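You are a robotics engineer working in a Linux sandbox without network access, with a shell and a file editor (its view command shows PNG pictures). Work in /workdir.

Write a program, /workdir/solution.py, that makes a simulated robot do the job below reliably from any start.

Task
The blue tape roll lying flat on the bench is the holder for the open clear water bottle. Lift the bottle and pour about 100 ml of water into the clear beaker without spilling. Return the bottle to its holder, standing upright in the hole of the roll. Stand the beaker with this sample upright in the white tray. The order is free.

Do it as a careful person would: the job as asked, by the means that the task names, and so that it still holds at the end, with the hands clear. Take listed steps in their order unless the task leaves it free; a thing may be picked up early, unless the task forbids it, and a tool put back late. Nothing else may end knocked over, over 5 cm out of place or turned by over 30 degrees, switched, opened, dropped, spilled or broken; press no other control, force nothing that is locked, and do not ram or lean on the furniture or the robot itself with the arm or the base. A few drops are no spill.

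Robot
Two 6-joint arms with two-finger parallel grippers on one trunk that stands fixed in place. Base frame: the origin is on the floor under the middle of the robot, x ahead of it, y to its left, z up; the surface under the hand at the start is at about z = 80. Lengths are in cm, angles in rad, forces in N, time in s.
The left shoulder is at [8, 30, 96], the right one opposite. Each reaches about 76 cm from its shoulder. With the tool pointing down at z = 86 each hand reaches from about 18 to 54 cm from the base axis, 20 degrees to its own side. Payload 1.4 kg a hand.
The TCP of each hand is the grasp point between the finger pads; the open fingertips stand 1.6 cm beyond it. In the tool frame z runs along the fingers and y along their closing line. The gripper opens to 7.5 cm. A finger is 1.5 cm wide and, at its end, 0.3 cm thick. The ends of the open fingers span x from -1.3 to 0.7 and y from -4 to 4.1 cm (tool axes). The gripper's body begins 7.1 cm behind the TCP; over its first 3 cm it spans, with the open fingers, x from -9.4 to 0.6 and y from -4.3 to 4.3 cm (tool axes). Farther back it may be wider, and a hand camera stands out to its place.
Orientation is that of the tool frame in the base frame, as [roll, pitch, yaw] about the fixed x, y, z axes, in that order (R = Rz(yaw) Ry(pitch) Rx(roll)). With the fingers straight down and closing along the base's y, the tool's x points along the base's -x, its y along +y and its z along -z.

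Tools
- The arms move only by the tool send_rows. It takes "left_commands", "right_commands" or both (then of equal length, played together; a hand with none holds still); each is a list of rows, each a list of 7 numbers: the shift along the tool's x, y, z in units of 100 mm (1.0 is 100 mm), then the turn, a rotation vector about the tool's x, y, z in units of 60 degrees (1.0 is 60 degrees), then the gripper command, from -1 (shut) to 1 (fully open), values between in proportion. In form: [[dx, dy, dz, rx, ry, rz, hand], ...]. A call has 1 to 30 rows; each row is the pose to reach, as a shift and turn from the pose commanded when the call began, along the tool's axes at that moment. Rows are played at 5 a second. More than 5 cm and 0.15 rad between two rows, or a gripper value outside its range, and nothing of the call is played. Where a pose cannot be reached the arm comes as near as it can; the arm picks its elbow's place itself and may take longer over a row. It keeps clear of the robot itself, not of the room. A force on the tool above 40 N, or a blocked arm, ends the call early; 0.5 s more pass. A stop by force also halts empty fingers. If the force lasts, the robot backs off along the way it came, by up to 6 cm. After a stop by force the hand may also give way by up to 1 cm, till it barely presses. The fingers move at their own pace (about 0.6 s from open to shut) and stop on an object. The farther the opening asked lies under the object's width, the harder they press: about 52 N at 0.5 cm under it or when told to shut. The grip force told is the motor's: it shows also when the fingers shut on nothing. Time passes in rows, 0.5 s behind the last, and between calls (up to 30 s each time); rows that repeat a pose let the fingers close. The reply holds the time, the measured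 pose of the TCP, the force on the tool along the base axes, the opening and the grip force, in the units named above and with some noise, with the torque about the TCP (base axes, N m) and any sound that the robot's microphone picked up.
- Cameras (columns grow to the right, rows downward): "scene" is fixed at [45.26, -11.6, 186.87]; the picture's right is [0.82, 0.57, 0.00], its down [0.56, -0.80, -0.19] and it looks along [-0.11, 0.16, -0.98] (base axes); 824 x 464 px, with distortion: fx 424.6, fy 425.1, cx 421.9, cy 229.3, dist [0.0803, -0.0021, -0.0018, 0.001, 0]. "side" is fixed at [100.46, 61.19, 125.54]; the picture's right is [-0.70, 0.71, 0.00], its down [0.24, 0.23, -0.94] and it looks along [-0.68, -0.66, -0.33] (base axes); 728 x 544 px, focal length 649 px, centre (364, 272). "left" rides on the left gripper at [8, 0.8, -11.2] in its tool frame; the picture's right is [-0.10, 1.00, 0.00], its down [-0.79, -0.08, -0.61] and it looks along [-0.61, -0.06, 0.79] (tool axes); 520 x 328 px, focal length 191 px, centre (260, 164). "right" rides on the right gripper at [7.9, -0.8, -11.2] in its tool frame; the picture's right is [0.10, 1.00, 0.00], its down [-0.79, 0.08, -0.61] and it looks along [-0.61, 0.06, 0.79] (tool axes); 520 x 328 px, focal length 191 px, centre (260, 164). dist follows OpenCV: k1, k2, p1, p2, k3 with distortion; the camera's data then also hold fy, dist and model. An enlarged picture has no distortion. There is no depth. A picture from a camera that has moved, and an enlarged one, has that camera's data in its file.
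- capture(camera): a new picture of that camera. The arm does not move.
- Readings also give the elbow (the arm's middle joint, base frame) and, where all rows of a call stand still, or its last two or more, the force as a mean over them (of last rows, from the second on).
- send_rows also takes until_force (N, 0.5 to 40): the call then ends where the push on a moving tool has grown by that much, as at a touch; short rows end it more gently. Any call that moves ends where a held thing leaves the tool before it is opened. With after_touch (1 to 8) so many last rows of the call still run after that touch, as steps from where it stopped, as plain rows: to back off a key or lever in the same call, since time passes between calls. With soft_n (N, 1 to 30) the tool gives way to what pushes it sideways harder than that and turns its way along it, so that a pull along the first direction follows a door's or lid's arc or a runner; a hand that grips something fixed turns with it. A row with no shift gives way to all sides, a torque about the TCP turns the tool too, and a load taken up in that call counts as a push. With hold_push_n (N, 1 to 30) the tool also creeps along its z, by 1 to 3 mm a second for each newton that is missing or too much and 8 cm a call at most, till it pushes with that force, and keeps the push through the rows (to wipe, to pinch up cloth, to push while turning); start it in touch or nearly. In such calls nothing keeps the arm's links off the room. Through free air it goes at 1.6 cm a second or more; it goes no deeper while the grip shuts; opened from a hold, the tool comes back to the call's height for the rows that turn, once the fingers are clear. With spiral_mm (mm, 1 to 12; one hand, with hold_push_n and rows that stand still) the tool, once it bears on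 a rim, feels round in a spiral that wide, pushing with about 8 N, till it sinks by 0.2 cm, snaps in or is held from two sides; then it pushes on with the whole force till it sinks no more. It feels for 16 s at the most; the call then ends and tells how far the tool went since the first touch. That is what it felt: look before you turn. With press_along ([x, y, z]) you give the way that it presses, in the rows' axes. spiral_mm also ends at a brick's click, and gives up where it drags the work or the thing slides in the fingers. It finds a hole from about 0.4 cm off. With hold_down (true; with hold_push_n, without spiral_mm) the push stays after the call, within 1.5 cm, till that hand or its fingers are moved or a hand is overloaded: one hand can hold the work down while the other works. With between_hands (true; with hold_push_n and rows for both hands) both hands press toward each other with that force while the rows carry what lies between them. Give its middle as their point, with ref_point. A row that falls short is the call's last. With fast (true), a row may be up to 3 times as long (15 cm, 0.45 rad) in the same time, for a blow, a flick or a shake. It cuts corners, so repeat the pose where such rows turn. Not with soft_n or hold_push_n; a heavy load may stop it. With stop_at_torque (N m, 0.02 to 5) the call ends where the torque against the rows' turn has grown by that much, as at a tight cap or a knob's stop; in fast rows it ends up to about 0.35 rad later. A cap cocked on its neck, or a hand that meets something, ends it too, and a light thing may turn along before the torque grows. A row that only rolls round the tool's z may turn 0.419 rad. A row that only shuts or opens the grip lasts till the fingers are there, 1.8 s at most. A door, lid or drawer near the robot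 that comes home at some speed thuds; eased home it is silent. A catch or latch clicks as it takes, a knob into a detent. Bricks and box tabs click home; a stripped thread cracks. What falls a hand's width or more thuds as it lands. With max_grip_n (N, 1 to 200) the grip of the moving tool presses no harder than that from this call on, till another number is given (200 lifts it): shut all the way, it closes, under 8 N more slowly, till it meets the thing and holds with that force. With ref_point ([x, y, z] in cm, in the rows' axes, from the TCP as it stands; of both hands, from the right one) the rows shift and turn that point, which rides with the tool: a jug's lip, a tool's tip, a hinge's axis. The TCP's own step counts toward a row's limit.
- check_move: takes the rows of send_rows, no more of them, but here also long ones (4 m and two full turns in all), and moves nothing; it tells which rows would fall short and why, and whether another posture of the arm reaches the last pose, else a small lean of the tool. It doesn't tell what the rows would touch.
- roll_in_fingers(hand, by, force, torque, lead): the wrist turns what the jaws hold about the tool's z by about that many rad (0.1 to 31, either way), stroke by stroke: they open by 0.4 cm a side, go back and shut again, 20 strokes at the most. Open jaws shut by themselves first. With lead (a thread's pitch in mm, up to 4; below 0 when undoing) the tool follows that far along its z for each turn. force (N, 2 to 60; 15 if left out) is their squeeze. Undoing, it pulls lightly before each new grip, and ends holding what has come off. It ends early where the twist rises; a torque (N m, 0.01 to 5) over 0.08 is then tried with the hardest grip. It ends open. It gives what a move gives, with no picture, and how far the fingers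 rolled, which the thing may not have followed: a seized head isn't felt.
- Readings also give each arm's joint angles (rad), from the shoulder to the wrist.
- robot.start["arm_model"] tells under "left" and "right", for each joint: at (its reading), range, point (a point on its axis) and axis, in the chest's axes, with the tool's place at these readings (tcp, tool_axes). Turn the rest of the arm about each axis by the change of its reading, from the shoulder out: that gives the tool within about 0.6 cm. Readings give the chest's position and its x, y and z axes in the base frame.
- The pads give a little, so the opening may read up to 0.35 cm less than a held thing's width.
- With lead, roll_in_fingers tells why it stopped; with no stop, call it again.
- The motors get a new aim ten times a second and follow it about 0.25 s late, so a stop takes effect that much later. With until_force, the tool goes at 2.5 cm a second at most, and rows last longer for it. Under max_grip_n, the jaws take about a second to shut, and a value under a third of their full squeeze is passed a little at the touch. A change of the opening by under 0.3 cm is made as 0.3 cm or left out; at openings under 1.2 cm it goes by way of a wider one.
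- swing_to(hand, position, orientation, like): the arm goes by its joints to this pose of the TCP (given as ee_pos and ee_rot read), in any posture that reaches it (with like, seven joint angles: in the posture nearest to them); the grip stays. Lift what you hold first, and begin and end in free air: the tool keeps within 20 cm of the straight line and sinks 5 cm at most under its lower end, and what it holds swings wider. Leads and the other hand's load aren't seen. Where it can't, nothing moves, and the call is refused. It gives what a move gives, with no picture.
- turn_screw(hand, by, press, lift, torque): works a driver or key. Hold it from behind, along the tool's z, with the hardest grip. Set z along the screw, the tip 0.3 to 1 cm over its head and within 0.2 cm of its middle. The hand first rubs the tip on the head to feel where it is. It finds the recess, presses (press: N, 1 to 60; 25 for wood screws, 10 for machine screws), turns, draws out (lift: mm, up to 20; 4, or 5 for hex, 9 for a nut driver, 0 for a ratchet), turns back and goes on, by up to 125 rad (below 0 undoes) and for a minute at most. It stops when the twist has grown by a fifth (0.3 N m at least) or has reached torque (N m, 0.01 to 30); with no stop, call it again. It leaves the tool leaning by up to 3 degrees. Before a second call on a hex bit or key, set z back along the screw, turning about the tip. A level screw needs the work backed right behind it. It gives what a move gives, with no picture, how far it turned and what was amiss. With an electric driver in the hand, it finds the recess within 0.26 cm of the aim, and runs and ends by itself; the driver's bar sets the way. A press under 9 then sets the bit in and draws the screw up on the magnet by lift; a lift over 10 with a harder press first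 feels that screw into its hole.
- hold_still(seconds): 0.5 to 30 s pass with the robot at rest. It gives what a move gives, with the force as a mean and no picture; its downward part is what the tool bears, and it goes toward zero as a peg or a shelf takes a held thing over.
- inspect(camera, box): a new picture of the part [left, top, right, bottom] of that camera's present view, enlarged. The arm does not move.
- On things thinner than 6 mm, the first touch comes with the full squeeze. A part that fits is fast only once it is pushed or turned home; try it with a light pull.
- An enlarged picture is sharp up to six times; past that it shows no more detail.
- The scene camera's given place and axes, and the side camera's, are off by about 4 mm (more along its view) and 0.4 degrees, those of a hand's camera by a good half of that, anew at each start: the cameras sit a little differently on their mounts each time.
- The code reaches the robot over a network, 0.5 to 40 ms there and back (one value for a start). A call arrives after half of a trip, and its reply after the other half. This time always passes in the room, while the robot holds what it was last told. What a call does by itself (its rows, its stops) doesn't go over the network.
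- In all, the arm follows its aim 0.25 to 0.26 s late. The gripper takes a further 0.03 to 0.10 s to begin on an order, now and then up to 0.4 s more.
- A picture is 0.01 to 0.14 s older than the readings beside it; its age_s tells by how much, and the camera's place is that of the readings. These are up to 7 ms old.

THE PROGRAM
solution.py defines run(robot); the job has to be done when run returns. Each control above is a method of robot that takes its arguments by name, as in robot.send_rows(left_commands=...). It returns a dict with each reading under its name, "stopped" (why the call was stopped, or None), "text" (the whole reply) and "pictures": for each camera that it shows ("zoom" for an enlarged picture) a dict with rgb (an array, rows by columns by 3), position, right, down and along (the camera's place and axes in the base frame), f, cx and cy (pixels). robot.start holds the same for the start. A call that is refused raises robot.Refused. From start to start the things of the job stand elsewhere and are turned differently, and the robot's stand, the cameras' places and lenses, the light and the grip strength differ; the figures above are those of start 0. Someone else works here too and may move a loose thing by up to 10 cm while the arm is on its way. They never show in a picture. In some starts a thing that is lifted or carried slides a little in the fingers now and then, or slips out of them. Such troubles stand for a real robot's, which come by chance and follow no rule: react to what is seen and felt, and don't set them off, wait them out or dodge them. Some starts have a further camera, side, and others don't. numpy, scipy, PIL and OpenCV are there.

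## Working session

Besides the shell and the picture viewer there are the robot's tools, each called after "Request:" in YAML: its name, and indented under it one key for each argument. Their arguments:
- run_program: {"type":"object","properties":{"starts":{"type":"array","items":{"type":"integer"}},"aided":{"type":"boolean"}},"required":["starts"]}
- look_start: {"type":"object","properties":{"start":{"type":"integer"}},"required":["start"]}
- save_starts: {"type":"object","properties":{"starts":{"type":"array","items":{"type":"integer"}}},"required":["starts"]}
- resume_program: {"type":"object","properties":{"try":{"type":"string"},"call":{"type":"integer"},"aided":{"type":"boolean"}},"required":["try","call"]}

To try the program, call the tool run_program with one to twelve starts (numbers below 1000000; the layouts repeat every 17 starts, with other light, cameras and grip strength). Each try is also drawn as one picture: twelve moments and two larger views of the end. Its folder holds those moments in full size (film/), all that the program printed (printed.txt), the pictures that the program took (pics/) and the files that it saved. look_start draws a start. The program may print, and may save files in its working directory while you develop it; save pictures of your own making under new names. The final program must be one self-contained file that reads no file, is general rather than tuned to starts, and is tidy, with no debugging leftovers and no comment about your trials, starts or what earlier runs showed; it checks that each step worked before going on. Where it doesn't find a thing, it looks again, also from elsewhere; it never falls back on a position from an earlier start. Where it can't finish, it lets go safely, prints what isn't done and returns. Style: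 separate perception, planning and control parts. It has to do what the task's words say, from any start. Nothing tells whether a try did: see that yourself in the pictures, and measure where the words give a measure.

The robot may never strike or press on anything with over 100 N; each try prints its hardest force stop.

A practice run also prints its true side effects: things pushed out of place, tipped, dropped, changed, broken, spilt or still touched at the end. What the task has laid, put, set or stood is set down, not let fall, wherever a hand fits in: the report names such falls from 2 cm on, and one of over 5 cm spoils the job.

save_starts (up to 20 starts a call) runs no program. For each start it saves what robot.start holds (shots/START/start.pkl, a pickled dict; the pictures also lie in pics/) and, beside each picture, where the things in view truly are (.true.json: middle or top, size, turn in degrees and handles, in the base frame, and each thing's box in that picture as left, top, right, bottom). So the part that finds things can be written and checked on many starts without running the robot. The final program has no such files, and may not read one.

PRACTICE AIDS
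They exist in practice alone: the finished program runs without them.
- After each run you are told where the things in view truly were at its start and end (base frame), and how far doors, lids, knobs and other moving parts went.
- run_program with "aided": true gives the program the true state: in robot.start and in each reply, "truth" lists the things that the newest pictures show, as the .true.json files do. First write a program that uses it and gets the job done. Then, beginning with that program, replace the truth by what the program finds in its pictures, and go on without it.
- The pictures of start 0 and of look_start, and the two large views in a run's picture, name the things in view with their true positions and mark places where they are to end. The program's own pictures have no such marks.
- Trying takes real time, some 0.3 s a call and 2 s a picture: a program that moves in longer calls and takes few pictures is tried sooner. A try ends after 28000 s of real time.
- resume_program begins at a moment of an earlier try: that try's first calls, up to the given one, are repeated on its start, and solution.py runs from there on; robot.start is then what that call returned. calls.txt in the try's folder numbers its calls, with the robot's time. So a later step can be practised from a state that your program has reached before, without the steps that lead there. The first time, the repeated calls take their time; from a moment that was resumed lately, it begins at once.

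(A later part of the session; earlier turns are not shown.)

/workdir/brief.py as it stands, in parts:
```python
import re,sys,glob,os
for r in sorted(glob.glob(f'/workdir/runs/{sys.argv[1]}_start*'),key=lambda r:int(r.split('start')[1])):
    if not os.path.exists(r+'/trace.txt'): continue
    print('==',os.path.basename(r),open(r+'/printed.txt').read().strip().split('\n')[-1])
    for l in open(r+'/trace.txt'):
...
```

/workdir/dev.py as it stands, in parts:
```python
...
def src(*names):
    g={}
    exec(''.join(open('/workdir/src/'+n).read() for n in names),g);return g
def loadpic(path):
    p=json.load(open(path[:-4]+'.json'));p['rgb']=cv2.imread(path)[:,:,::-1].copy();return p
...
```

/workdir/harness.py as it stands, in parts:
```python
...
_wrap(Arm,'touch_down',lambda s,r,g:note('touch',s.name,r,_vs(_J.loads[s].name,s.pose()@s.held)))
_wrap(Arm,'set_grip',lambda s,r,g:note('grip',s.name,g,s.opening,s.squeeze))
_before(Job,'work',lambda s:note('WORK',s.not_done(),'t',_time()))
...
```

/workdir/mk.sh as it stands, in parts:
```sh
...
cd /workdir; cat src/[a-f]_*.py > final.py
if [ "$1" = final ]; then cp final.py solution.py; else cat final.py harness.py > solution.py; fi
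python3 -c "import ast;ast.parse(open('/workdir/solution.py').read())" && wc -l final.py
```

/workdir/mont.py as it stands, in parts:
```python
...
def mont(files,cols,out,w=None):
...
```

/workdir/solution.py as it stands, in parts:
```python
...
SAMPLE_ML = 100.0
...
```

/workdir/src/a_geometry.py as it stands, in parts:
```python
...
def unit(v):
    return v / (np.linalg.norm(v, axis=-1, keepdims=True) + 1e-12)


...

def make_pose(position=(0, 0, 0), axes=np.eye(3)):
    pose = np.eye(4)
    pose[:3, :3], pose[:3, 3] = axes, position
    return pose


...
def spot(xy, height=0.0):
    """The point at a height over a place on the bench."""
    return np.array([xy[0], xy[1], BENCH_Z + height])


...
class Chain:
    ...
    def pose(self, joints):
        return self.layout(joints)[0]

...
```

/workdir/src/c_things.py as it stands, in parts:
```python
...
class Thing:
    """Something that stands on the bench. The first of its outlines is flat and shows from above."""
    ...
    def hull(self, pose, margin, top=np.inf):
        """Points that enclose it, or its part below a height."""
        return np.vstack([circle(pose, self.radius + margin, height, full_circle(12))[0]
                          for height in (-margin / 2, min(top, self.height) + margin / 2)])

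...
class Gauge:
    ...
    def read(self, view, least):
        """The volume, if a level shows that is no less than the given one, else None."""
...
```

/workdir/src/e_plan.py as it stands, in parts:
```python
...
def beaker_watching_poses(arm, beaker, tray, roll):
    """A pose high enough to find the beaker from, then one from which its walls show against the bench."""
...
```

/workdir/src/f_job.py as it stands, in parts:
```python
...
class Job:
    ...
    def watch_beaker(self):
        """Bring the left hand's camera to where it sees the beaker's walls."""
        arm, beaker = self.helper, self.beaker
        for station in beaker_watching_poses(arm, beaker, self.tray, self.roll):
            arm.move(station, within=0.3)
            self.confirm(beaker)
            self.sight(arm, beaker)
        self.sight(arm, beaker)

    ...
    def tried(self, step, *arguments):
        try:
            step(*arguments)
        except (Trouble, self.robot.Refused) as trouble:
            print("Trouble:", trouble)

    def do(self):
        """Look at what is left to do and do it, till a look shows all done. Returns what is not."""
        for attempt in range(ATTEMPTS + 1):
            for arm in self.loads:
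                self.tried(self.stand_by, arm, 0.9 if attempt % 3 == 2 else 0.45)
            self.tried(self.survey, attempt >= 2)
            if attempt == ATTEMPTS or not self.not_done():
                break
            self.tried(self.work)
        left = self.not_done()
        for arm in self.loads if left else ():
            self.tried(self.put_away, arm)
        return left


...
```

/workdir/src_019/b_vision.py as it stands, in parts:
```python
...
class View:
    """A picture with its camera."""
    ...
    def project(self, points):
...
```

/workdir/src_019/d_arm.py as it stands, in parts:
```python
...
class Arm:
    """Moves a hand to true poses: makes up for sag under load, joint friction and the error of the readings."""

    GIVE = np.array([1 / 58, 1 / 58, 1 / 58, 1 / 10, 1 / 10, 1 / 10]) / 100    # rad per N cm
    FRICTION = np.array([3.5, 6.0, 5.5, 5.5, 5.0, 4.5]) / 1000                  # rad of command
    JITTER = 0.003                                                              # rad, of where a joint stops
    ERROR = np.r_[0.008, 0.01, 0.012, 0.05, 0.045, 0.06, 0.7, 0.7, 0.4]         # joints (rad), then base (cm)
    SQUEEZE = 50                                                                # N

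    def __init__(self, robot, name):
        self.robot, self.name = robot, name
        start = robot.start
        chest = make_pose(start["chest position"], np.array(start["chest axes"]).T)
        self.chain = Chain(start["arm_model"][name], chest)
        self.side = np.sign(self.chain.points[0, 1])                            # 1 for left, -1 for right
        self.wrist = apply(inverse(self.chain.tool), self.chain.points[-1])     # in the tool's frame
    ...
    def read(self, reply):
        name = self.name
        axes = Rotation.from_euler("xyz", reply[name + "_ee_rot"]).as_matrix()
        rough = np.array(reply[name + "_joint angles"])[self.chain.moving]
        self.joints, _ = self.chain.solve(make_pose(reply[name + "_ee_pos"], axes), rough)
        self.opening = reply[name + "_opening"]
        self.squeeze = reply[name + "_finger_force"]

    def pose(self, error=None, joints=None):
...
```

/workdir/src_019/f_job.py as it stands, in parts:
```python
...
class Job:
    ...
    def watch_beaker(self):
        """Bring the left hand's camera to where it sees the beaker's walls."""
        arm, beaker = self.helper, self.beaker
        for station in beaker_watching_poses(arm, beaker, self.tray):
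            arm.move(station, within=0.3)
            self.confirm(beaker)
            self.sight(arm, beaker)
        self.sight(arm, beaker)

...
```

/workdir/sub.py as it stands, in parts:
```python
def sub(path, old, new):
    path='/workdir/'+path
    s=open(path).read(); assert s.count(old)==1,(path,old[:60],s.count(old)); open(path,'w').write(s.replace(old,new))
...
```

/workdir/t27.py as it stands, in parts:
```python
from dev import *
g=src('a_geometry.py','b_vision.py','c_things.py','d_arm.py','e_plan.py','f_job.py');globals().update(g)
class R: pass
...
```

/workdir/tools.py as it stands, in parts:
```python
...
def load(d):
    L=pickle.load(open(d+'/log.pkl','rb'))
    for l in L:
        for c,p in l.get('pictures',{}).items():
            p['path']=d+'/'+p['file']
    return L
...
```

```bash
cd /workdir && cp src_019/e_plan.py src/e_plan.py && python3 - <<'EOF'
from sub import *
sub('src/f_job.py',"beaker_watching_poses(arm, beaker, self.tray, self.roll)","beaker_watching_poses(arm, beaker, self.tray)")
sub('src/f_job.py',"""            self.tried(self.put_away, arm)
        return left
""","""            self.tried(self.put_away, arm)
        return left + ["the sample is too large"] * (self.volume > 1.2 * SAMPLE_ML)
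""")
sub('src/d_arm.py',"SQUEEZE = 50 ","SQUEEZE = 40 ")
sub('src/d_arm.py',"""        self.squeeze = reply[name + "_finger_force"]
""","")
sub('harness.py',"s.opening,s.squeeze)","s.opening)")
sub('src/f_job.py','''["the sample is too large"] * (self.volume > 1.2 * SAMPLE_ML)''','''(["the sample is too large"] if self.volume > 1.2 * SAMPLE_ML else [])''')
EOF
grep -n "squeeze" src/*.py; ./mk.sh final; awk 'length>120' solution.py; python3 -m pyflakes solution.py 2>/dev/null
```

```text
1318 final.py
```

Request:
run_program:
  starts: [102,103,104,105,106,107,108,109,110,111,112,113]

```text
start 102: the program ran to its end; ended at 172 s after 142 calls; force stops 0; side effects: none; picture: runs/022_start102/film.png
truly, at the start (base frame, cm): rinse water bottle middle [58.0, -19.0, 88.4], turned 90.0 degrees; lab beaker middle [44.6, -1.1, 84.7], turned -160.0 degrees; masking tape middle [58.5, -19.0, 81.2], turned 90.0 degrees; weighing tray top [51.1, 27.9, 80.4], turned 143.0 degrees; weighing tray middle [51.1, 27.9, 81.7], turned 143.0 degrees; lid middle [55.0, -32.0, 80.8], turned 90.0 degrees; reset button middle [70.5, 20.5, 86.0], slid to -0.0 (shut 0.0, open 0.4); rework tray middle [72.0, -30.0, 81.1], turned 90.0 degrees; mode dial middle [73.0, 28.0, 86.4], turned to 0.0 degrees (shut 0.0, open 120.0); empty-socket board middle [72.0, -24.0, 81.0], turned 90.0 degrees; tester power switch middle [73.0, 34.8, 86.4], turned to 60.0 degrees (shut 0.0, open 60.0); empty-socket board middle [72.0, -36.0, 81.0], turned 88.0 degrees; start button middle [70.5, 14.7, 86.0], slid to -0.0 (shut 0.0, open 0.4); print button middle [75.8, 45.7, 89.0], slid to -0.0 (shut 0.0, open 0.4); emergency stop button middle [77.0, 15.5, 87.8], slid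 to 0.0 (shut 0.0, open 0.8); plug-in relay middle [73.5, -9.5, 81.0], turned 90.0 degrees
truly, at the end (base frame, cm): rinse water bottle middle [58.2, -18.9, 88.4], turned 90.0 degrees; lab beaker middle [51.5, 28.1, 85.1], turned -132.0 degrees; masking tape middle [58.3, -19.0, 81.2], turned 90.0 degrees; weighing tray top [51.1, 27.9, 80.4], turned 143.0 degrees; weighing tray middle [51.1, 27.9, 81.7], turned 143.0 degrees; lid middle [55.0, -32.0, 80.8], turned 90.0 degrees
truly, parts that move: reset button slides from 0 (shut) to 4 (open) mm: -0 at the start, -0 to -0 on the way, -0 at the end; mode dial turns from 0 (shut) to 120 (open) degrees: 0 at the start, 0 to 0 on the way, 0 at the end; tester power switch turns from 0 (shut) to 60 (open) degrees: 60 at the start, 60 to 60 on the way, 60 at the end; start button slides from 0 (shut) to 4 (open) mm: -0 at the start, -0 to -0 on the way, -0 at the end; print button slides from 0 (shut) to 4 (open) mm: -0 at the start, -0 to -0 on the way, -0 at the end; emergency stop button slides from 0 (shut) to 8 (open) mm: 0 at the start, 0 to 0 on the way, 0 at the end; printer switch turns from 0 (shut) to 60 (open) degrees: 60 at the start, 60 to 60 on the way, 60 at the end
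Done, with 97 ml in the beaker.

start 103: the program ran to its end; ended at 283 s after 221 calls; force stops 0; side effects: none; picture: runs/022_start103/film.png
truly, at the start (base frame, cm): rinse water bottle middle [58.0, -19.0, 88.4], turned 90.0 degrees; lab beaker middle [44.9, 0.1, 84.7], turned 67.0 degrees; masking tape middle [58.5, -19.0, 81.2], turned 90.0 degrees; weighing tray top [52.4, 28.9, 80.4], turned 69.0 degrees; weighing tray middle [52.4, 28.9, 81.7], turned 69.0 degrees; lid middle [55.0, -32.0, 80.8], turned 90.0 degrees; reset button middle [70.5, 20.5, 86.0], slid to -0.0 (shut 0.0, open 0.4); mode dial middle [73.0, 28.0, 86.4], turned to 0.0 degrees (shut 0.0, open 120.0); rework tray middle [72.0, -30.0, 81.1], turned 90.0 degrees; tester power switch middle [73.0, 34.8, 86.4], turned to 60.0 degrees (shut 0.0, open 60.0); empty-socket board middle [72.0, -24.0, 81.0], turned 90.0 degrees; empty-socket board middle [72.0, -36.0, 81.0], turned 88.0 degrees; start button middle [70.5, 14.7, 86.0], slid to -0.0 (shut 0.0, open 0.4); print button middle [75.8, 45.7, 89.0], slid to -0.0 (shut 0.0, open 0.4); emergency stop button middle [77.0, 15.5, 87.8], slid to 0.0 (shut 0.0, open 0.8); plug-in relay middle [73.5, -9.5, 81.0], turned 90.0 degrees
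truly, at the end (base frame, cm): rinse water bottle middle [58.4, -18.9, 88.4], turned 90.0 degrees; lab beaker middle [53.1, 28.5, 85.1], turned 77.0 degrees; masking tape middle [58.4, -19.0, 81.2], turned 90.0 degrees; weighing tray top [52.4, 28.9, 80.4], turned 69.0 degrees; weighing tray middle [52.4, 28.9, 81.7], turned 69.0 degrees; lid middle [55.0, -32.0, 80.8], turned 90.0 degrees
truly, parts that move: reset button slides from 0 (shut) to 4 (open) mm: -0 at the start, -0 to -0 on the way, -0 at the end; mode dial turns from 0 (shut) to 120 (open) degrees: 0 at the start, 0 to 0 on the way, 0 at the end; tester power switch turns from 0 (shut) to 60 (open) degrees: 60 at the start, 60 to 60 on the way, 60 at the end; start button slides from 0 (shut) to 4 (open) mm: -0 at the start, -0 to -0 on the way, -0 at the end; print button slides from 0 (shut) to 4 (open) mm: -0 at the start, -0 to -0 on the way, -0 at the end; emergency stop button slides from 0 (shut) to 8 (open) mm: 0 at the start, 0 to 0 on the way, 0 at the end; printer switch turns from 0 (shut) to 60 (open) degrees: 60 at the start, 60 to 60 on the way, 60 at the end; outer clamp bar turns from 0 (shut) to 88 (open) degrees: 0 at the start, 0 to 0 on the way, 0 at the end
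Trouble: the beaker has been moved
Trouble: the left arm was stopped: stopped in row 8 (left hand): the held thing left the tool; the commanded pose is now the measured one
Trouble: the beaker slid in the fingers
Done, with 98 ml in the beaker.

start 104: the program ran to its end; ended at 164 s after 134 calls; force stops 0; side effects: none; picture: runs/022_start104/film.png
truly, at the start (base frame, cm): rinse water bottle middle [48.0, -24.0, 88.4], turned 90.0 degrees; lab beaker middle [43.6, -2.8, 84.7], turned 55.0 degrees; masking tape middle [48.5, -24.0, 81.2], turned 90.0 degrees; weighing tray top [43.7, 24.7, 80.4], turned -128.0 degrees; weighing tray middle [43.7, 24.7, 81.7], turned -128.0 degrees; lid middle [45.0, -37.0, 80.8], turned 90.0 degrees; tester power switch middle [63.0, 29.8, 86.4], turned to 60.0 degrees (shut 0.0, open 60.0); mode dial middle [63.0, 23.0, 86.4], turned to 0.0 degrees (shut 0.0, open 120.0); reset button middle [60.5, 15.5, 86.0], slid to -0.0 (shut 0.0, open 0.4); print button middle [65.8, 40.7, 89.0], slid to -0.0 (shut 0.0, open 0.4); start button middle [60.5, 9.7, 86.0], slid to -0.0 (shut 0.0, open 0.4); printer switch middle [66.6, 46.5, 89.5], turned to 60.0 degrees (shut 0.0, open 60.0); empty-socket board middle [62.0, -29.0, 81.0], turned 90.0 degrees; rework tray middle [62.0, -35.0, 81.1], turned 90.0 degrees; emergency stop button middle [67.0, 10.5, 87.8], slid to 0.0 (shut 0.0, open 0.8); empty-socket board middle [62.0, -41.0, 81.0], turned 88.0 degrees
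truly, at the end (base frame, cm): rinse water bottle middle [48.3, -24.0, 88.4], turned 90.0 degrees; lab beaker middle [43.7, 24.6, 85.1], turned 117.0 degrees; masking tape middle [48.2, -24.1, 81.2], turned 90.0 degrees; weighing tray top [43.7, 24.7, 80.4], turned -128.0 degrees; lid middle [45.0, -37.0, 80.8], turned 90.0 degrees; weighing tray middle [43.7, 24.7, 81.7], turned -128.0 degrees; tester power switch middle [63.0, 29.8, 86.4], turned to 60.0 degrees (shut 0.0, open 60.0); empty-socket board middle [62.0, -41.0, 81.0], turned 88.0 degrees; print button middle [65.8, 40.7, 89.0], slid to -0.0 (shut 0.0, open 0.4); rework tray middle [62.0, -35.0, 81.1], turned 90.0 degrees; empty-socket board middle [62.0, -29.0, 81.0], turned 90.0 degrees; printer switch middle [66.6, 46.5, 89.5], turned to 60.0 degrees (shut 0.0, open 60.0); bench scale tare button middle [57.4, 62.5, 81.9], slid to -0.0 (shut 0.0, open 0.2); mode dial middle [63.0, 23.0, 86.4], turned to 0.0 degrees (shut 0.0, open 120.0); reset button middle [60.5, 15.5, 86.0], slid to -0.0 (shut 0.0, open 0.4)
truly, parts that move: tester power switch turns from 0 (shut) to 60 (open) degrees: 60 at the start, 60 to 60 on the way, 60 at the end; mode dial turns from 0 (shut) to 120 (open) degrees: 0 at the start, 0 to 0 on the way, 0 at the end; reset button slides from 0 (shut) to 4 (open) mm: -0 at the start, -0 to -0 on the way, -0 at the end; print button slides from 0 (shut) to 4 (open) mm: -0 at the start, -0 to -0 on the way, -0 at the end; start button slides from 0 (shut) to 4 (open) mm: -0 at the start, -0 to -0 on the way, -0 at the end; printer switch turns from 0 (shut) to 60 (open) degrees: 60 at the start, 60 to 60 on the way, 60 at the end; emergency stop button slides from 0 (shut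) to 8 (open) mm: 0 at the start, 0 to 0 on the way, 0 at the end; bench scale tare button slides from 0 (shut) to 2 (open) mm: -0 at the start, -0 to -0 on the way, -0 at the end
Done, with 101 ml in the beaker.

start 105: the program ran to its end; ended at 180 s after 155 calls; force stops 0; side effects: none; picture: runs/022_start105/film.png
truly, at the start (base frame, cm): rinse water bottle middle [58.0, -19.0, 88.4], turned 90.0 degrees; lab beaker middle [50.8, -6.0, 84.7], turned -173.0 degrees; masking tape middle [58.5, -19.0, 81.2], turned 90.0 degrees; weighing tray top [52.6, 25.1, 80.4], turned -32.0 degrees; weighing tray middle [52.6, 25.1, 81.7], turned -32.0 degrees; lid middle [55.0, -32.0, 80.8], turned 90.0 degrees; reset button middle [70.5, 20.5, 86.0], slid to -0.0 (shut 0.0, open 0.4); rework tray middle [72.0, -30.0, 81.1], turned 90.0 degrees; mode dial middle [73.0, 28.0, 86.4], turned to 0.0 degrees (shut 0.0, open 120.0); tester power switch middle [73.0, 34.8, 86.4], turned to 60.0 degrees (shut 0.0, open 60.0); empty-socket board middle [72.0, -24.0, 81.0], turned 90.0 degrees; empty-socket board middle [72.0, -36.0, 81.0], turned 88.0 degrees; start button middle [70.5, 14.7, 86.0], slid to -0.0 (shut 0.0, open 0.4); print button middle [75.8, 45.7, 89.0], slid to -0.0 (shut 0.0, open 0.4); emergency stop button middle [77.0, 15.5, 87.8], slid to 0.0 (shut 0.0, open 0.8); plug-in relay middle [73.5, -9.5, 81.0], turned 90.0 degrees
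truly, at the end (base frame, cm): rinse water bottle middle [58.2, -19.1, 88.4], turned 90.0 degrees; lab beaker middle [52.8, 25.2, 85.1], turned -141.0 degrees; masking tape middle [58.3, -19.0, 81.2], turned 90.0 degrees; weighing tray top [52.6, 25.1, 80.4], turned -32.0 degrees; weighing tray middle [52.6, 25.1, 81.7], turned -32.0 degrees; lid middle [55.0, -32.0, 80.8], turned 90.0 degrees
truly, parts that move: reset button slides from 0 (shut) to 4 (open) mm: -0 at the start, -0 to -0 on the way, -0 at the end; mode dial turns from 0 (shut) to 120 (open) degrees: 0 at the start, 0 to 0 on the way, 0 at the end; tester power switch turns from 0 (shut) to 60 (open) degrees: 60 at the start, 60 to 60 on the way, 60 at the end; start button slides from 0 (shut) to 4 (open) mm: -0 at the start, -0 to -0 on the way, -0 at the end; print button slides from 0 (shut) to 4 (open) mm: -0 at the start, -0 to -0 on the way, -0 at the end; emergency stop button slides from 0 (shut) to 8 (open) mm: 0 at the start, 0 to 0 on the way, 0 at the end; printer switch turns from 0 (shut) to 60 (open) degrees: 60 at the start, 60 to 60 on the way, 60 at the end
Done, with 105 ml in the beaker.

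start 106: the program ran to its end; ended at 160 s after 125 calls; force stops 0; side effects: none; picture: runs/022_start106/film.png
truly, at the start (base frame, cm): rinse water bottle middle [43.0, -19.0, 88.4], turned 90.0 degrees; lab beaker middle [43.1, 2.8, 84.7], turned 54.0 degrees; masking tape middle [43.5, -19.0, 81.2], turned 90.0 degrees; weighing tray top [42.1, 23.1, 80.4], turned 17.0 degrees; lid middle [40.0, -32.0, 80.8], turned 90.0 degrees; weighing tray middle [42.1, 23.1, 81.7], turned 17.0 degrees; reset button middle [55.5, 20.5, 86.0], slid to -0.0 (shut 0.0, open 0.4); mode dial middle [58.0, 28.0, 86.4], turned to 0.0 degrees (shut 0.0, open 120.0); tester power switch middle [58.0, 34.8, 86.4], turned to 60.0 degrees (shut 0.0, open 60.0); rework tray middle [57.0, -30.0, 81.1], turned 90.0 degrees; empty-socket board middle [57.0, -24.0, 81.0], turned 90.0 degrees; empty-socket board middle [57.0, -36.0, 81.0], turned 88.0 degrees; start button middle [55.5, 14.7, 86.0], slid to -0.0 (shut 0.0, open 0.4); emergency stop button middle [62.0, 15.5, 87.8], slid to 0.0 (shut 0.0, open 0.8); print button middle [60.8, 45.7, 89.0], slid to -0.0 (shut 0.0, open 0.4); plug-in relay middle [58.5, -9.5, 81.0], turned 90.0 degrees
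truly, at the end (base frame, cm): rinse water bottle middle [43.4, -18.9, 88.4], turned 79.0 degrees; lab beaker middle [42.5, 22.8, 85.1], turned 114.0 degrees; masking tape middle [43.2, -19.1, 81.2], turned 90.0 degrees; weighing tray top [42.1, 23.1, 80.4], turned 17.0 degrees; lid middle [40.0, -32.0, 80.8], turned 90.0 degrees; weighing tray middle [42.1, 23.1, 81.7], turned 17.0 degrees; tester power switch middle [58.0, 34.8, 86.4], turned to 60.0 degrees (shut 0.0, open 60.0); mode dial middle [58.0, 28.0, 86.4], turned to 0.0 degrees (shut 0.0, open 120.0); empty-socket board middle [57.0, -36.0, 81.0], turned 88.0 degrees; print button middle [60.8, 45.7, 89.0], slid to -0.0 (shut 0.0, open 0.4); reset button middle [55.5, 20.5, 86.0], slid to -0.0 (shut 0.0, open 0.4); rework tray middle [57.0, -30.0, 81.1], turned 90.0 degrees; printer switch middle [61.6, 51.5, 89.5], turned to 60.0 degrees (shut 0.0, open 60.0); empty-socket board middle [57.0, -24.0, 81.0], turned 90.0 degrees; start button middle [55.5, 14.7, 86.0], slid to -0.0 (shut 0.0, open 0.4); pass tray middle [57.0, -59.0, 81.1], turned 90.0 degrees
truly, parts that move: reset button slides from 0 (shut) to 4 (open) mm: -0 at the start, -0 to -0 on the way, -0 at the end; mode dial turns from 0 (shut) to 120 (open) degrees: 0 at the start, 0 to 0 on the way, 0 at the end; tester power switch turns from 0 (shut) to 60 (open) degrees: 60 at the start, 60 to 60 on the way, 60 at the end; start button slides from 0 (shut) to 4 (open) mm: -0 at the start, -0 to -0 on the way, -0 at the end; emergency stop button slides from 0 (shut) to 8 (open) mm: 0 at the start, 0 to 0 on the way, 0 at the end; print button slides from 0 (shut) to 4 (open) mm: -0 at the start, -0 to -0 on the way, -0 at the end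; printer switch turns from 0 (shut) to 60 (open) degrees: 60 at the start, 60 to 60 on the way, 60 at the end; outer clamp bar turns from 0 (shut) to 88 (open) degrees: 0 at the start, 0 to 0 on the way, 0 at the end
Done, with 96 ml in the beaker.

start 107: the program ran to its end; ended at 191 s after 146 calls; force stops 0; side effects: none; picture: runs/022_start107/film.png
truly, at the start (base frame, cm): rinse water bottle middle [58.0, -19.0, 88.4], turned 90.0 degrees; lab beaker middle [52.2, -4.9, 84.7], turned 83.0 degrees; masking tape middle [58.5, -19.0, 81.2], turned 90.0 degrees; weighing tray top [50.3, 19.3, 80.4], turned 45.0 degrees; weighing tray middle [50.3, 19.3, 81.7], turned 45.0 degrees; lid middle [55.0, -32.0, 80.8], turned 90.0 degrees; reset button middle [70.5, 20.5, 86.0], slid to -0.0 (shut 0.0, open 0.4); rework tray middle [72.0, -30.0, 81.1], turned 90.0 degrees; mode dial middle [73.0, 28.0, 86.4], turned to 0.0 degrees (shut 0.0, open 120.0); empty-socket board middle [72.0, -24.0, 81.0], turned 90.0 degrees; tester power switch middle [73.0, 34.8, 86.4], turned to 60.0 degrees (shut 0.0, open 60.0); empty-socket board middle [72.0, -36.0, 81.0], turned 88.0 degrees; start button middle [70.5, 14.7, 86.0], slid to -0.0 (shut 0.0, open 0.4); print button middle [75.8, 45.7, 89.0], slid to -0.0 (shut 0.0, open 0.4); emergency stop button middle [77.0, 15.5, 87.8], slid to 0.0 (shut 0.0, open 0.8); plug-in relay middle [73.5, -9.5, 81.0], turned 90.0 degrees
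truly, at the end (base frame, cm): rinse water bottle middle [58.6, -19.0, 88.4], turned 90.0 degrees; lab beaker middle [50.6, 18.7, 85.1], turned 115.0 degrees; masking tape middle [58.4, -19.0, 81.2], turned 90.0 degrees; weighing tray top [50.3, 19.3, 80.4], turned 45.0 degrees; lid middle [55.0, -32.0, 80.8], turned 90.0 degrees; weighing tray middle [50.3, 19.3, 81.7], turned 45.0 degrees
truly, parts that move: reset button slides from 0 (shut) to 4 (open) mm: -0 at the start, -0 to -0 on the way, -0 at the end; mode dial turns from 0 (shut) to 120 (open) degrees: 0 at the start, 0 to 0 on the way, 0 at the end; tester power switch turns from 0 (shut) to 60 (open) degrees: 60 at the start, 60 to 60 on the way, 60 at the end; start button slides from 0 (shut) to 4 (open) mm: -0 at the start, -0 to -0 on the way, -0 at the end; print button slides from 0 (shut) to 4 (open) mm: -0 at the start, -0 to -0 on the way, -0 at the end; emergency stop button slides from 0 (shut) to 8 (open) mm: 0 at the start, 0 to 0 on the way, 0 at the end; printer switch turns from 0 (shut) to 60 (open) degrees: 60 at the start, 60 to 60 on the way, 60 at the end
Done, with 95 ml in the beaker.

start 108: the program ran to its end; ended at 170 s after 136 calls; force stops 0; side effects: none; picture: runs/022_start108/film.png
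truly, at the start (base frame, cm): rinse water bottle middle [48.0, -19.0, 88.4], turned 90.0 degrees; lab beaker middle [41.7, 3.0, 84.7], turned 161.0 degrees; masking tape middle [48.5, -19.0, 81.2], turned 90.0 degrees; weighing tray top [43.7, 30.5, 80.4], turned 97.0 degrees; weighing tray middle [43.7, 30.5, 81.7], turned 97.0 degrees; lid middle [45.0, -32.0, 80.8], turned 90.0 degrees; reset button middle [60.5, 20.5, 86.0], slid to -0.0 (shut 0.0, open 0.4); mode dial middle [63.0, 28.0, 86.4], turned to 0.0 degrees (shut 0.0, open 120.0); rework tray middle [62.0, -30.0, 81.1], turned 90.0 degrees; tester power switch middle [63.0, 34.8, 86.4], turned to 60.0 degrees (shut 0.0, open 60.0); empty-socket board middle [62.0, -24.0, 81.0], turned 90.0 degrees; empty-socket board middle [62.0, -36.0, 81.0], turned 88.0 degrees; start button middle [60.5, 14.7, 86.0], slid to -0.0 (shut 0.0, open 0.4); print button middle [65.8, 45.7, 89.0], slid to -0.0 (shut 0.0, open 0.4); emergency stop button middle [67.0, 15.5, 87.8], slid to 0.0 (shut 0.0, open 0.8); plug-in relay middle [63.5, -9.5, 81.0], turned 90.0 degrees
truly, at the end (base frame, cm): rinse water bottle middle [48.4, -19.0, 88.4], turned 90.0 degrees; lab beaker middle [44.6, 30.7, 85.1], turned -160.0 degrees; masking tape middle [48.2, -18.9, 81.2], turned 90.0 degrees; weighing tray top [43.7, 30.5, 80.4], turned 96.0 degrees; weighing tray middle [43.7, 30.5, 81.7], turned 96.0 degrees; lid middle [45.0, -32.0, 80.8], turned 90.0 degrees; tester power switch middle [63.0, 34.8, 86.4], turned to 60.0 degrees (shut 0.0, open 60.0); mode dial middle [63.0, 28.0, 86.4], turned to 0.0 degrees (shut 0.0, open 120.0); reset button middle [60.5, 20.5, 86.0], slid to -0.0 (shut 0.0, open 0.4); empty-socket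 board middle [62.0, -36.0, 81.0], turned 88.0 degrees; print button middle [65.8, 45.7, 89.0], slid to -0.0 (shut 0.0, open 0.4); rework tray middle [62.0, -30.0, 81.1], turned 90.0 degrees; printer switch middle [66.6, 51.5, 89.5], turned to 60.0 degrees (shut 0.0, open 60.0); empty-socket board middle [62.0, -24.0, 81.0], turned 90.0 degrees; start button middle [60.5, 14.7, 86.0], slid to -0.0 (shut 0.0, open 0.4)
truly, parts that move: reset button slides from 0 (shut) to 4 (open) mm: -0 at the start, -0 to -0 on the way, -0 at the end; mode dial turns from 0 (shut) to 120 (open) degrees: 0 at the start, 0 to 0 on the way, 0 at the end; tester power switch turns from 0 (shut) to 60 (open) degrees: 60 at the start, 60 to 60 on the way, 60 at the end; start button slides from 0 (shut) to 4 (open) mm: -0 at the start, -0 to -0 on the way, -0 at the end; print button slides from 0 (shut) to 4 (open) mm: -0 at the start, -0 to -0 on the way, -0 at the end; emergency stop button slides from 0 (shut) to 8 (open) mm: 0 at the start, 0 to 0 on the way, 0 at the end; printer switch turns from 0 (shut) to 60 (open) degrees: 60 at the start, 60 to 60 on the way, 60 at the end; bench scale tare button slides from 0 (shut) to 2 (open) mm: -0 at the start, -0 to -0 on the way, -0 at the end
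Done, with 101 ml in the beaker.

start 109: the program ran to its end; ended at 226 s after 176 calls; force stops 0; side effects: none; picture: runs/022_start109/film.png
truly, at the start (base frame, cm): rinse water bottle middle [58.0, -19.0, 88.4], turned 90.0 degrees; lab beaker middle [45.8, 3.5, 84.7], turned 59.0 degrees; masking tape middle [58.5, -19.0, 81.2], turned 90.0 degrees; weighing tray top [52.5, 26.7, 80.4], turned 153.0 degrees; weighing tray middle [52.5, 26.7, 81.7], turned 153.0 degrees; lid middle [55.0, -32.0, 80.8], turned 90.0 degrees; reset button middle [70.5, 20.5, 86.0], slid to -0.0 (shut 0.0, open 0.4); rework tray middle [72.0, -30.0, 81.1], turned 90.0 degrees; mode dial middle [73.0, 28.0, 86.4], turned to 0.0 degrees (shut 0.0, open 120.0); empty-socket board middle [72.0, -24.0, 81.0], turned 90.0 degrees; tester power switch middle [73.0, 34.8, 86.4], turned to 60.0 degrees (shut 0.0, open 60.0); empty-socket board middle [72.0, -36.0, 81.0], turned 88.0 degrees; start button middle [70.5, 14.7, 86.0], slid to -0.0 (shut 0.0, open 0.4); print button middle [75.8, 45.7, 89.0], slid to -0.0 (shut 0.0, open 0.4); emergency stop button middle [77.0, 15.5, 87.8], slid to 0.0 (shut 0.0, open 0.8); plug-in relay middle [73.5, -9.5, 81.0], turned 90.0 degrees
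truly, at the end (base frame, cm): rinse water bottle middle [59.1, -19.4, 88.4], turned 101.0 degrees; lab beaker middle [52.6, 26.5, 85.1], turned 131.0 degrees; masking tape middle [59.1, -19.3, 81.2], turned 90.0 degrees; weighing tray top [52.5, 26.7, 80.4], turned 153.0 degrees; lid middle [55.0, -32.0, 80.8], turned 90.0 degrees; weighing tray middle [52.5, 26.7, 81.7], turned 153.0 degrees
truly, parts that move: reset button slides from 0 (shut) to 4 (open) mm: -0 at the start, -0 to -0 on the way, -0 at the end; mode dial turns from 0 (shut) to 120 (open) degrees: 0 at the start, 0 to 0 on the way, 0 at the end; tester power switch turns from 0 (shut) to 60 (open) degrees: 60 at the start, 60 to 60 on the way, 60 at the end; start button slides from 0 (shut) to 4 (open) mm: -0 at the start, -0 to -0 on the way, -0 at the end; print button slides from 0 (shut) to 4 (open) mm: -0 at the start, -0 to -0 on the way, -0 at the end; emergency stop button slides from 0 (shut) to 8 (open) mm: 0 at the start, 0 to 0 on the way, 0 at the end; printer switch turns from 0 (shut) to 60 (open) degrees: 60 at the start, 60 to 60 on the way, 60 at the end; acrylic lid turns from 0 (shut) to 80 (open) degrees: -0 at the start, -0 to -0 on the way, -0 at the end
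Trouble: the right hand has lost its hold
Done, with 95 ml in the beaker.

start 110: the program ran to its end; ended at 211 s after 175 calls; force stops 0; side effects: none; picture: runs/022_start110/film.png
truly, at the start (base frame, cm): rinse water bottle middle [43.0, -14.0, 88.4], turned 90.0 degrees; lab beaker middle [41.3, 8.0, 84.7], turned -144.0 degrees; masking tape middle [43.5, -14.0, 81.2], turned 90.0 degrees; weighing tray top [43.9, 21.1, 80.4], turned 0.0 degrees; lid middle [40.0, -27.0, 80.8], turned 90.0 degrees; weighing tray middle [43.9, 21.1, 81.7], turned 0.0 degrees; reset button middle [55.5, 25.5, 86.0], slid to -0.0 (shut 0.0, open 0.4); mode dial middle [58.0, 33.0, 86.4], turned to 0.0 degrees (shut 0.0, open 120.0); start button middle [55.5, 19.7, 86.0], slid to -0.0 (shut 0.0, open 0.4); empty-socket board middle [57.0, -31.0, 81.0], turned 88.0 degrees; rework tray middle [57.0, -25.0, 81.1], turned 90.0 degrees; tester power switch middle [58.0, 39.8, 86.4], turned to 60.0 degrees (shut 0.0, open 60.0); empty-socket board middle [57.0, -19.0, 81.0], turned 90.0 degrees; emergency stop button middle [62.0, 20.5, 87.8], slid to 0.0 (shut 0.0, open 0.8); print button middle [60.8, 50.7, 89.0], slid to -0.0 (shut 0.0, open 0.4); pass tray middle [57.0, -54.0, 81.1], turned 90.0 degrees
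truly, at the end (base frame, cm): rinse water bottle middle [43.3, -13.9, 88.4], turned 93.0 degrees; lab beaker middle [44.8, 21.3, 85.1], turned -144.0 degrees; masking tape middle [43.2, -14.0, 81.2], turned 91.0 degrees; weighing tray top [43.9, 21.1, 80.4], turned 0.0 degrees; lid middle [40.0, -27.0, 80.8], turned 90.0 degrees; weighing tray middle [43.9, 21.1, 81.7], turned 0.0 degrees; tester power switch middle [58.0, 39.8, 86.4], turned to 60.0 degrees (shut 0.0, open 60.0); print button middle [60.8, 50.7, 89.0], slid to -0.0 (shut 0.0, open 0.4); pass tray middle [57.0, -54.0, 81.1], turned 90.0 degrees; mode dial middle [58.0, 33.0, 86.4], turned to 0.0 degrees (shut 0.0, open 120.0); printer switch middle [61.6, 56.5, 89.5], turned to 60.0 degrees (shut 0.0, open 60.0); reset button middle [55.5, 25.5, 86.0], slid to -0.0 (shut 0.0, open 0.4); bench scale tare button middle [52.4, 72.5, 81.9], slid to -0.0 (shut 0.0, open 0.2); empty-socket board middle [57.0, -31.0, 81.0], turned 88.0 degrees
truly, parts that move: reset button slides from 0 (shut) to 4 (open) mm: -0 at the start, -0 to -0 on the way, -0 at the end; mode dial turns from 0 (shut) to 120 (open) degrees: 0 at the start, 0 to 0 on the way, 0 at the end; start button slides from 0 (shut) to 4 (open) mm: -0 at the start, -0 to -0 on the way, -0 at the end; tester power switch turns from 0 (shut) to 60 (open) degrees: 60 at the start, 60 to 60 on the way, 60 at the end; emergency stop button slides from 0 (shut) to 8 (open) mm: 0 at the start, 0 to 0 on the way, 0 at the end; print button slides from 0 (shut) to 4 (open) mm: -0 at the start, -0 to -0 on the way, -0 at the end; printer switch turns from 0 (shut) to 60 (open) degrees: 60 at the start, 60 to 60 on the way, 60 at the end; outer clamp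 bar turns from 0 (shut) to 88 (open) degrees: 0 at the start, 0 to 0 on the way, 0 at the end
Trouble: the left arm was stopped: stopped in row 5 (left hand): the held thing left the tool; the commanded pose is now the measured one
Done, with 98 ml in the beaker.

start 111: the program ran to its end; ended at 218 s after 179 calls; force stops 0; side effects: none; picture: runs/022_start111/film.png
truly, at the start (base frame, cm): rinse water bottle middle [48.0, -19.0, 88.4], turned 90.0 degrees; lab beaker middle [48.3, 4.1, 84.7], turned 81.0 degrees; masking tape middle [48.5, -19.0, 81.2], turned 90.0 degrees; weighing tray top [42.7, 26.9, 80.4], turned -116.0 degrees; weighing tray middle [42.7, 26.9, 81.7], turned -116.0 degrees; lid middle [45.0, -32.0, 80.8], turned 90.0 degrees; reset button middle [60.5, 20.5, 86.0], slid to -0.0 (shut 0.0, open 0.4); mode dial middle [63.0, 28.0, 86.4], turned to 0.0 degrees (shut 0.0, open 120.0); rework tray middle [62.0, -30.0, 81.1], turned 90.0 degrees; tester power switch middle [63.0, 34.8, 86.4], turned to 60.0 degrees (shut 0.0, open 60.0); empty-socket board middle [62.0, -24.0, 81.0], turned 90.0 degrees; empty-socket board middle [62.0, -36.0, 81.0], turned 88.0 degrees; start button middle [60.5, 14.7, 86.0], slid to -0.0 (shut 0.0, open 0.4); print button middle [65.8, 45.7, 89.0], slid to -0.0 (shut 0.0, open 0.4); emergency stop button middle [67.0, 15.5, 87.8], slid to 0.0 (shut 0.0, open 0.8); plug-in relay middle [63.5, -9.5, 81.0], turned 90.0 degrees
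truly, at the end (base frame, cm): rinse water bottle middle [48.4, -19.1, 88.4], turned 90.0 degrees; lab beaker middle [43.7, 26.8, 85.1], turned 130.0 degrees; masking tape middle [48.3, -19.0, 81.2], turned 90.0 degrees; weighing tray top [42.7, 26.9, 80.4], turned -116.0 degrees; lid middle [45.0, -32.0, 80.8], turned 90.0 degrees; weighing tray middle [42.7, 26.9, 81.7], turned -116.0 degrees
truly, parts that move: reset button slides from 0 (shut) to 4 (open) mm: -0 at the start, -0 to -0 on the way, -0 at the end; mode dial turns from 0 (shut) to 120 (open) degrees: 0 at the start, 0 to 0 on the way, 0 at the end; tester power switch turns from 0 (shut) to 60 (open) degrees: 60 at the start, 60 to 60 on the way, 60 at the end; start button slides from 0 (shut) to 4 (open) mm: -0 at the start, -0 to -0 on the way, -0 at the end; print button slides from 0 (shut) to 4 (open) mm: -0 at the start, -0 to -0 on the way, -0 at the end; emergency stop button slides from 0 (shut) to 8 (open) mm: 0 at the start, 0 to 0 on the way, 0 at the end; printer switch turns from 0 (shut) to 60 (open) degrees: 60 at the start, 60 to 60 on the way, 60 at the end; outer clamp bar turns from 0 (shut) to 88 (open) degrees: 0 at the start, 0 to 0 on the way, 0 at the end
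Trouble: the left arm was stopped: stopped in row 5 (left hand): the held thing left the tool; the commanded pose is now the measured one
Done, with 107 ml in the beaker.

start 112: the program ran to its end; ended at 206 s after 172 calls; force stops 0; side effects: none; picture: runs/022_start112/film.png
truly, at the start (base frame, cm): rinse water bottle middle [58.0, -19.0, 88.4], turned 90.0 degrees; lab beaker middle [49.6, 4.6, 84.7], turned 120.0 degrees; masking tape middle [58.5, -19.0, 81.2], turned 90.0 degrees; weighing tray top [57.0, 20.0, 80.4], turned -117.0 degrees; lid middle [55.0, -32.0, 80.8], turned 90.0 degrees; weighing tray middle [57.0, 20.0, 81.7], turned -117.0 degrees; reset button middle [70.5, 20.5, 86.0], slid to -0.0 (shut 0.0, open 0.4); rework tray middle [72.0, -30.0, 81.1], turned 90.0 degrees; mode dial middle [73.0, 28.0, 86.4], turned to 0.0 degrees (shut 0.0, open 120.0); empty-socket board middle [72.0, -24.0, 81.0], turned 90.0 degrees; tester power switch middle [73.0, 34.8, 86.4], turned to 60.0 degrees (shut 0.0, open 60.0); empty-socket board middle [72.0, -36.0, 81.0], turned 88.0 degrees; start button middle [70.5, 14.7, 86.0], slid to -0.0 (shut 0.0, open 0.4); print button middle [75.8, 45.7, 89.0], slid to -0.0 (shut 0.0, open 0.4); emergency stop button middle [77.0, 15.5, 87.8], slid to 0.0 (shut 0.0, open 0.8); plug-in relay middle [73.5, -9.5, 81.0], turned 90.0 degrees
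truly, at the end (base frame, cm): rinse water bottle middle [58.7, -19.5, 88.4], turned 87.0 degrees; lab beaker middle [57.4, 19.6, 85.1], turned 115.0 degrees; masking tape middle [58.6, -19.2, 81.2], turned 89.0 degrees; weighing tray top [57.0, 20.0, 80.4], turned -117.0 degrees; lid middle [55.0, -32.0, 80.8], turned 90.0 degrees
truly, parts that move: reset button slides from 0 (shut) to 4 (open) mm: -0 at the start, -0 to -0 on the way, -0 at the end; mode dial turns from 0 (shut) to 120 (open) degrees: 0 at the start, 0 to 0 on the way, 0 at the end; tester power switch turns from 0 (shut) to 60 (open) degrees: 60 at the start, 60 to 60 on the way, 60 at the end; start button slides from 0 (shut) to 4 (open) mm: -0 at the start, -0 to -0 on the way, -0 at the end; print button slides from 0 (shut) to 4 (open) mm: -0 at the start, -0 to -0 on the way, -0 at the end; emergency stop button slides from 0 (shut) to 8 (open) mm: 0 at the start, 0 to 0 on the way, 0 at the end; printer switch turns from 0 (shut) to 60 (open) degrees: 60 at the start, 60 to 60 on the way, 60 at the end
Trouble: the left hand does not see the beaker where it stood
Done, with 102 ml in the beaker.

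start 113: the program ran to its end; ended at 168 s after 141 calls; force stops 0; side effects: none; picture: runs/022_start113/film.png
truly, at the start (base frame, cm): rinse water bottle middle [53.0, -14.0, 88.4], turned 90.0 degrees; lab beaker middle [42.1, 10.1, 84.7], turned 17.0 degrees; masking tape middle [53.5, -14.0, 81.2], turned 90.0 degrees; weighing tray top [42.9, 24.4, 80.4], turned 179.0 degrees; weighing tray middle [42.9, 24.4, 81.7], turned 179.0 degrees; lid middle [50.0, -27.0, 80.8], turned 90.0 degrees; reset button middle [65.5, 25.5, 86.0], slid to -0.0 (shut 0.0, open 0.4); start button middle [65.5, 19.7, 86.0], slid to -0.0 (shut 0.0, open 0.4); empty-socket board middle [67.0, -31.0, 81.0], turned 88.0 degrees; mode dial middle [68.0, 33.0, 86.4], turned to 0.0 degrees (shut 0.0, open 120.0); rework tray middle [67.0, -25.0, 81.1], turned 90.0 degrees; tester power switch middle [68.0, 39.8, 86.4], turned to 60.0 degrees (shut 0.0, open 60.0); empty-socket board middle [67.0, -19.0, 81.0], turned 90.0 degrees; emergency stop button middle [72.0, 20.5, 87.8], slid to 0.0 (shut 0.0, open 0.8); pass tray middle [67.0, -54.0, 81.1], turned 90.0 degrees; print button middle [70.8, 50.7, 89.0], slid to -0.0 (shut 0.0, open 0.4)
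truly, at the end (base frame, cm): rinse water bottle middle [53.4, -13.8, 88.4], turned 90.0 degrees; lab beaker middle [43.3, 24.2, 85.1], turned 37.0 degrees; masking tape middle [53.4, -14.0, 81.2], turned 90.0 degrees; weighing tray top [42.9, 24.4, 80.4], turned 179.0 degrees; weighing tray middle [42.9, 24.4, 81.7], turned 179.0 degrees; lid middle [50.0, -27.0, 80.8], turned 90.0 degrees; tester power switch middle [68.0, 39.8, 86.4], turned to 60.0 degrees (shut 0.0, open 60.0); reset button middle [65.5, 25.5, 86.0], slid to -0.0 (shut 0.0, open 0.4); mode dial middle [68.0, 33.0, 86.4], turned to 0.0 degrees (shut 0.0, open 120.0)
truly, parts that move: reset button slides from 0 (shut) to 4 (open) mm: -0 at the start, -0 to -0 on the way, -0 at the end; start button slides from 0 (shut) to 4 (open) mm: -0 at the start, -0 to -0 on the way, -0 at the end; mode dial turns from 0 (shut) to 120 (open) degrees: 0 at the start, 0 to 0 on the way, 0 at the end; tester power switch turns from 0 (shut) to 60 (open) degrees: 60 at the start, 60 to 60 on the way, 60 at the end; emergency stop button slides from 0 (shut) to 8 (open) mm: 0 at the start, 0 to 0 on the way, 0 at the end; print button slides from 0 (shut) to 4 (open) mm: -0 at the start, -0 to -0 on the way, -0 at the end; printer switch turns from 0 (shut) to 60 (open) degrees: 60 at the start, 60 to 60 on the way, 60 at the end
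Done, with 96 ml in the beaker.
```

```bash
cd /workdir && ls runs/022_start102 runs/022_start102/film; ls runs/022_start102/pics | head -8; cat > t28.py <<'EOF'
from dev import *
import sys,re
from mont import mont
g=src('a_geometry.py','b_vision.py','c_things.py');globals().update(g)
ims=[]
for run in sorted(glob.glob(f'runs/{sys.argv[1]}_start*')):
    F=sorted(glob.glob(run+'/pics/*zoom*.png'));P=[json.load(open(f[:-4]+'.json')) for f in F]
    pos=np.array([p['position'] for p in P])
    n=[(np.linalg.norm(pos-q,axis=1)<0.15).sum() if 94<q[2]<102 else 0 for q in pos]
    q=pos[np.argmax(n)];i=max(k for k in range(len(F)) if np.linalg.norm(pos[k]-q)<0.15)
    j=min(k for k in range(len(F)) if np.linalg.norm(pos[k]-q)<0.15)
    v=View(loadpic(F[i]));d=v.pose[:3,2]*[1,1,0];foot=spot(v.eye+24*unit(d))
    px=v.project(Thing(0,0,0,0,4.6,9.5).hull(make_pose(foot),.6));lo=np.maximum(px.min(0).astype(int),0);hi=px.max(0).astype(int)
    im=cv2.resize(v.rgb[lo[1]:hi[1],lo[0]:hi[0],::-1],(320,420),interpolation=cv2.INTER_CUBIC)[::-1,::-1].copy()
    cv2.putText(im,run.split('_')[1]+' '+' '.join(re.findall(r'\d+ ml',open(run+'/printed.txt').read())),(3,18),0,.6,(0,0,255),2);ims.append(im)
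mont(ims,6,'v/a.png',320)
EOF
python3 t28.py 022
```

```text
runs/022_start102:
calls.txt
film
film.png
pics
printed.txt
solution.py

runs/022_start102/film:
00_0s.png
01_10s.png
02_24s.png
03_36s.png
04_57s.png
05_70s.png
06_91s.png
07_102s.png
08_121s.png
09_137s.png
10_163s.png
11_172s.png
000_left.json
000_left.png
000_right.json
000_right.png
000_scene.json
000_scene.png
000_side.json
000_side.png
```

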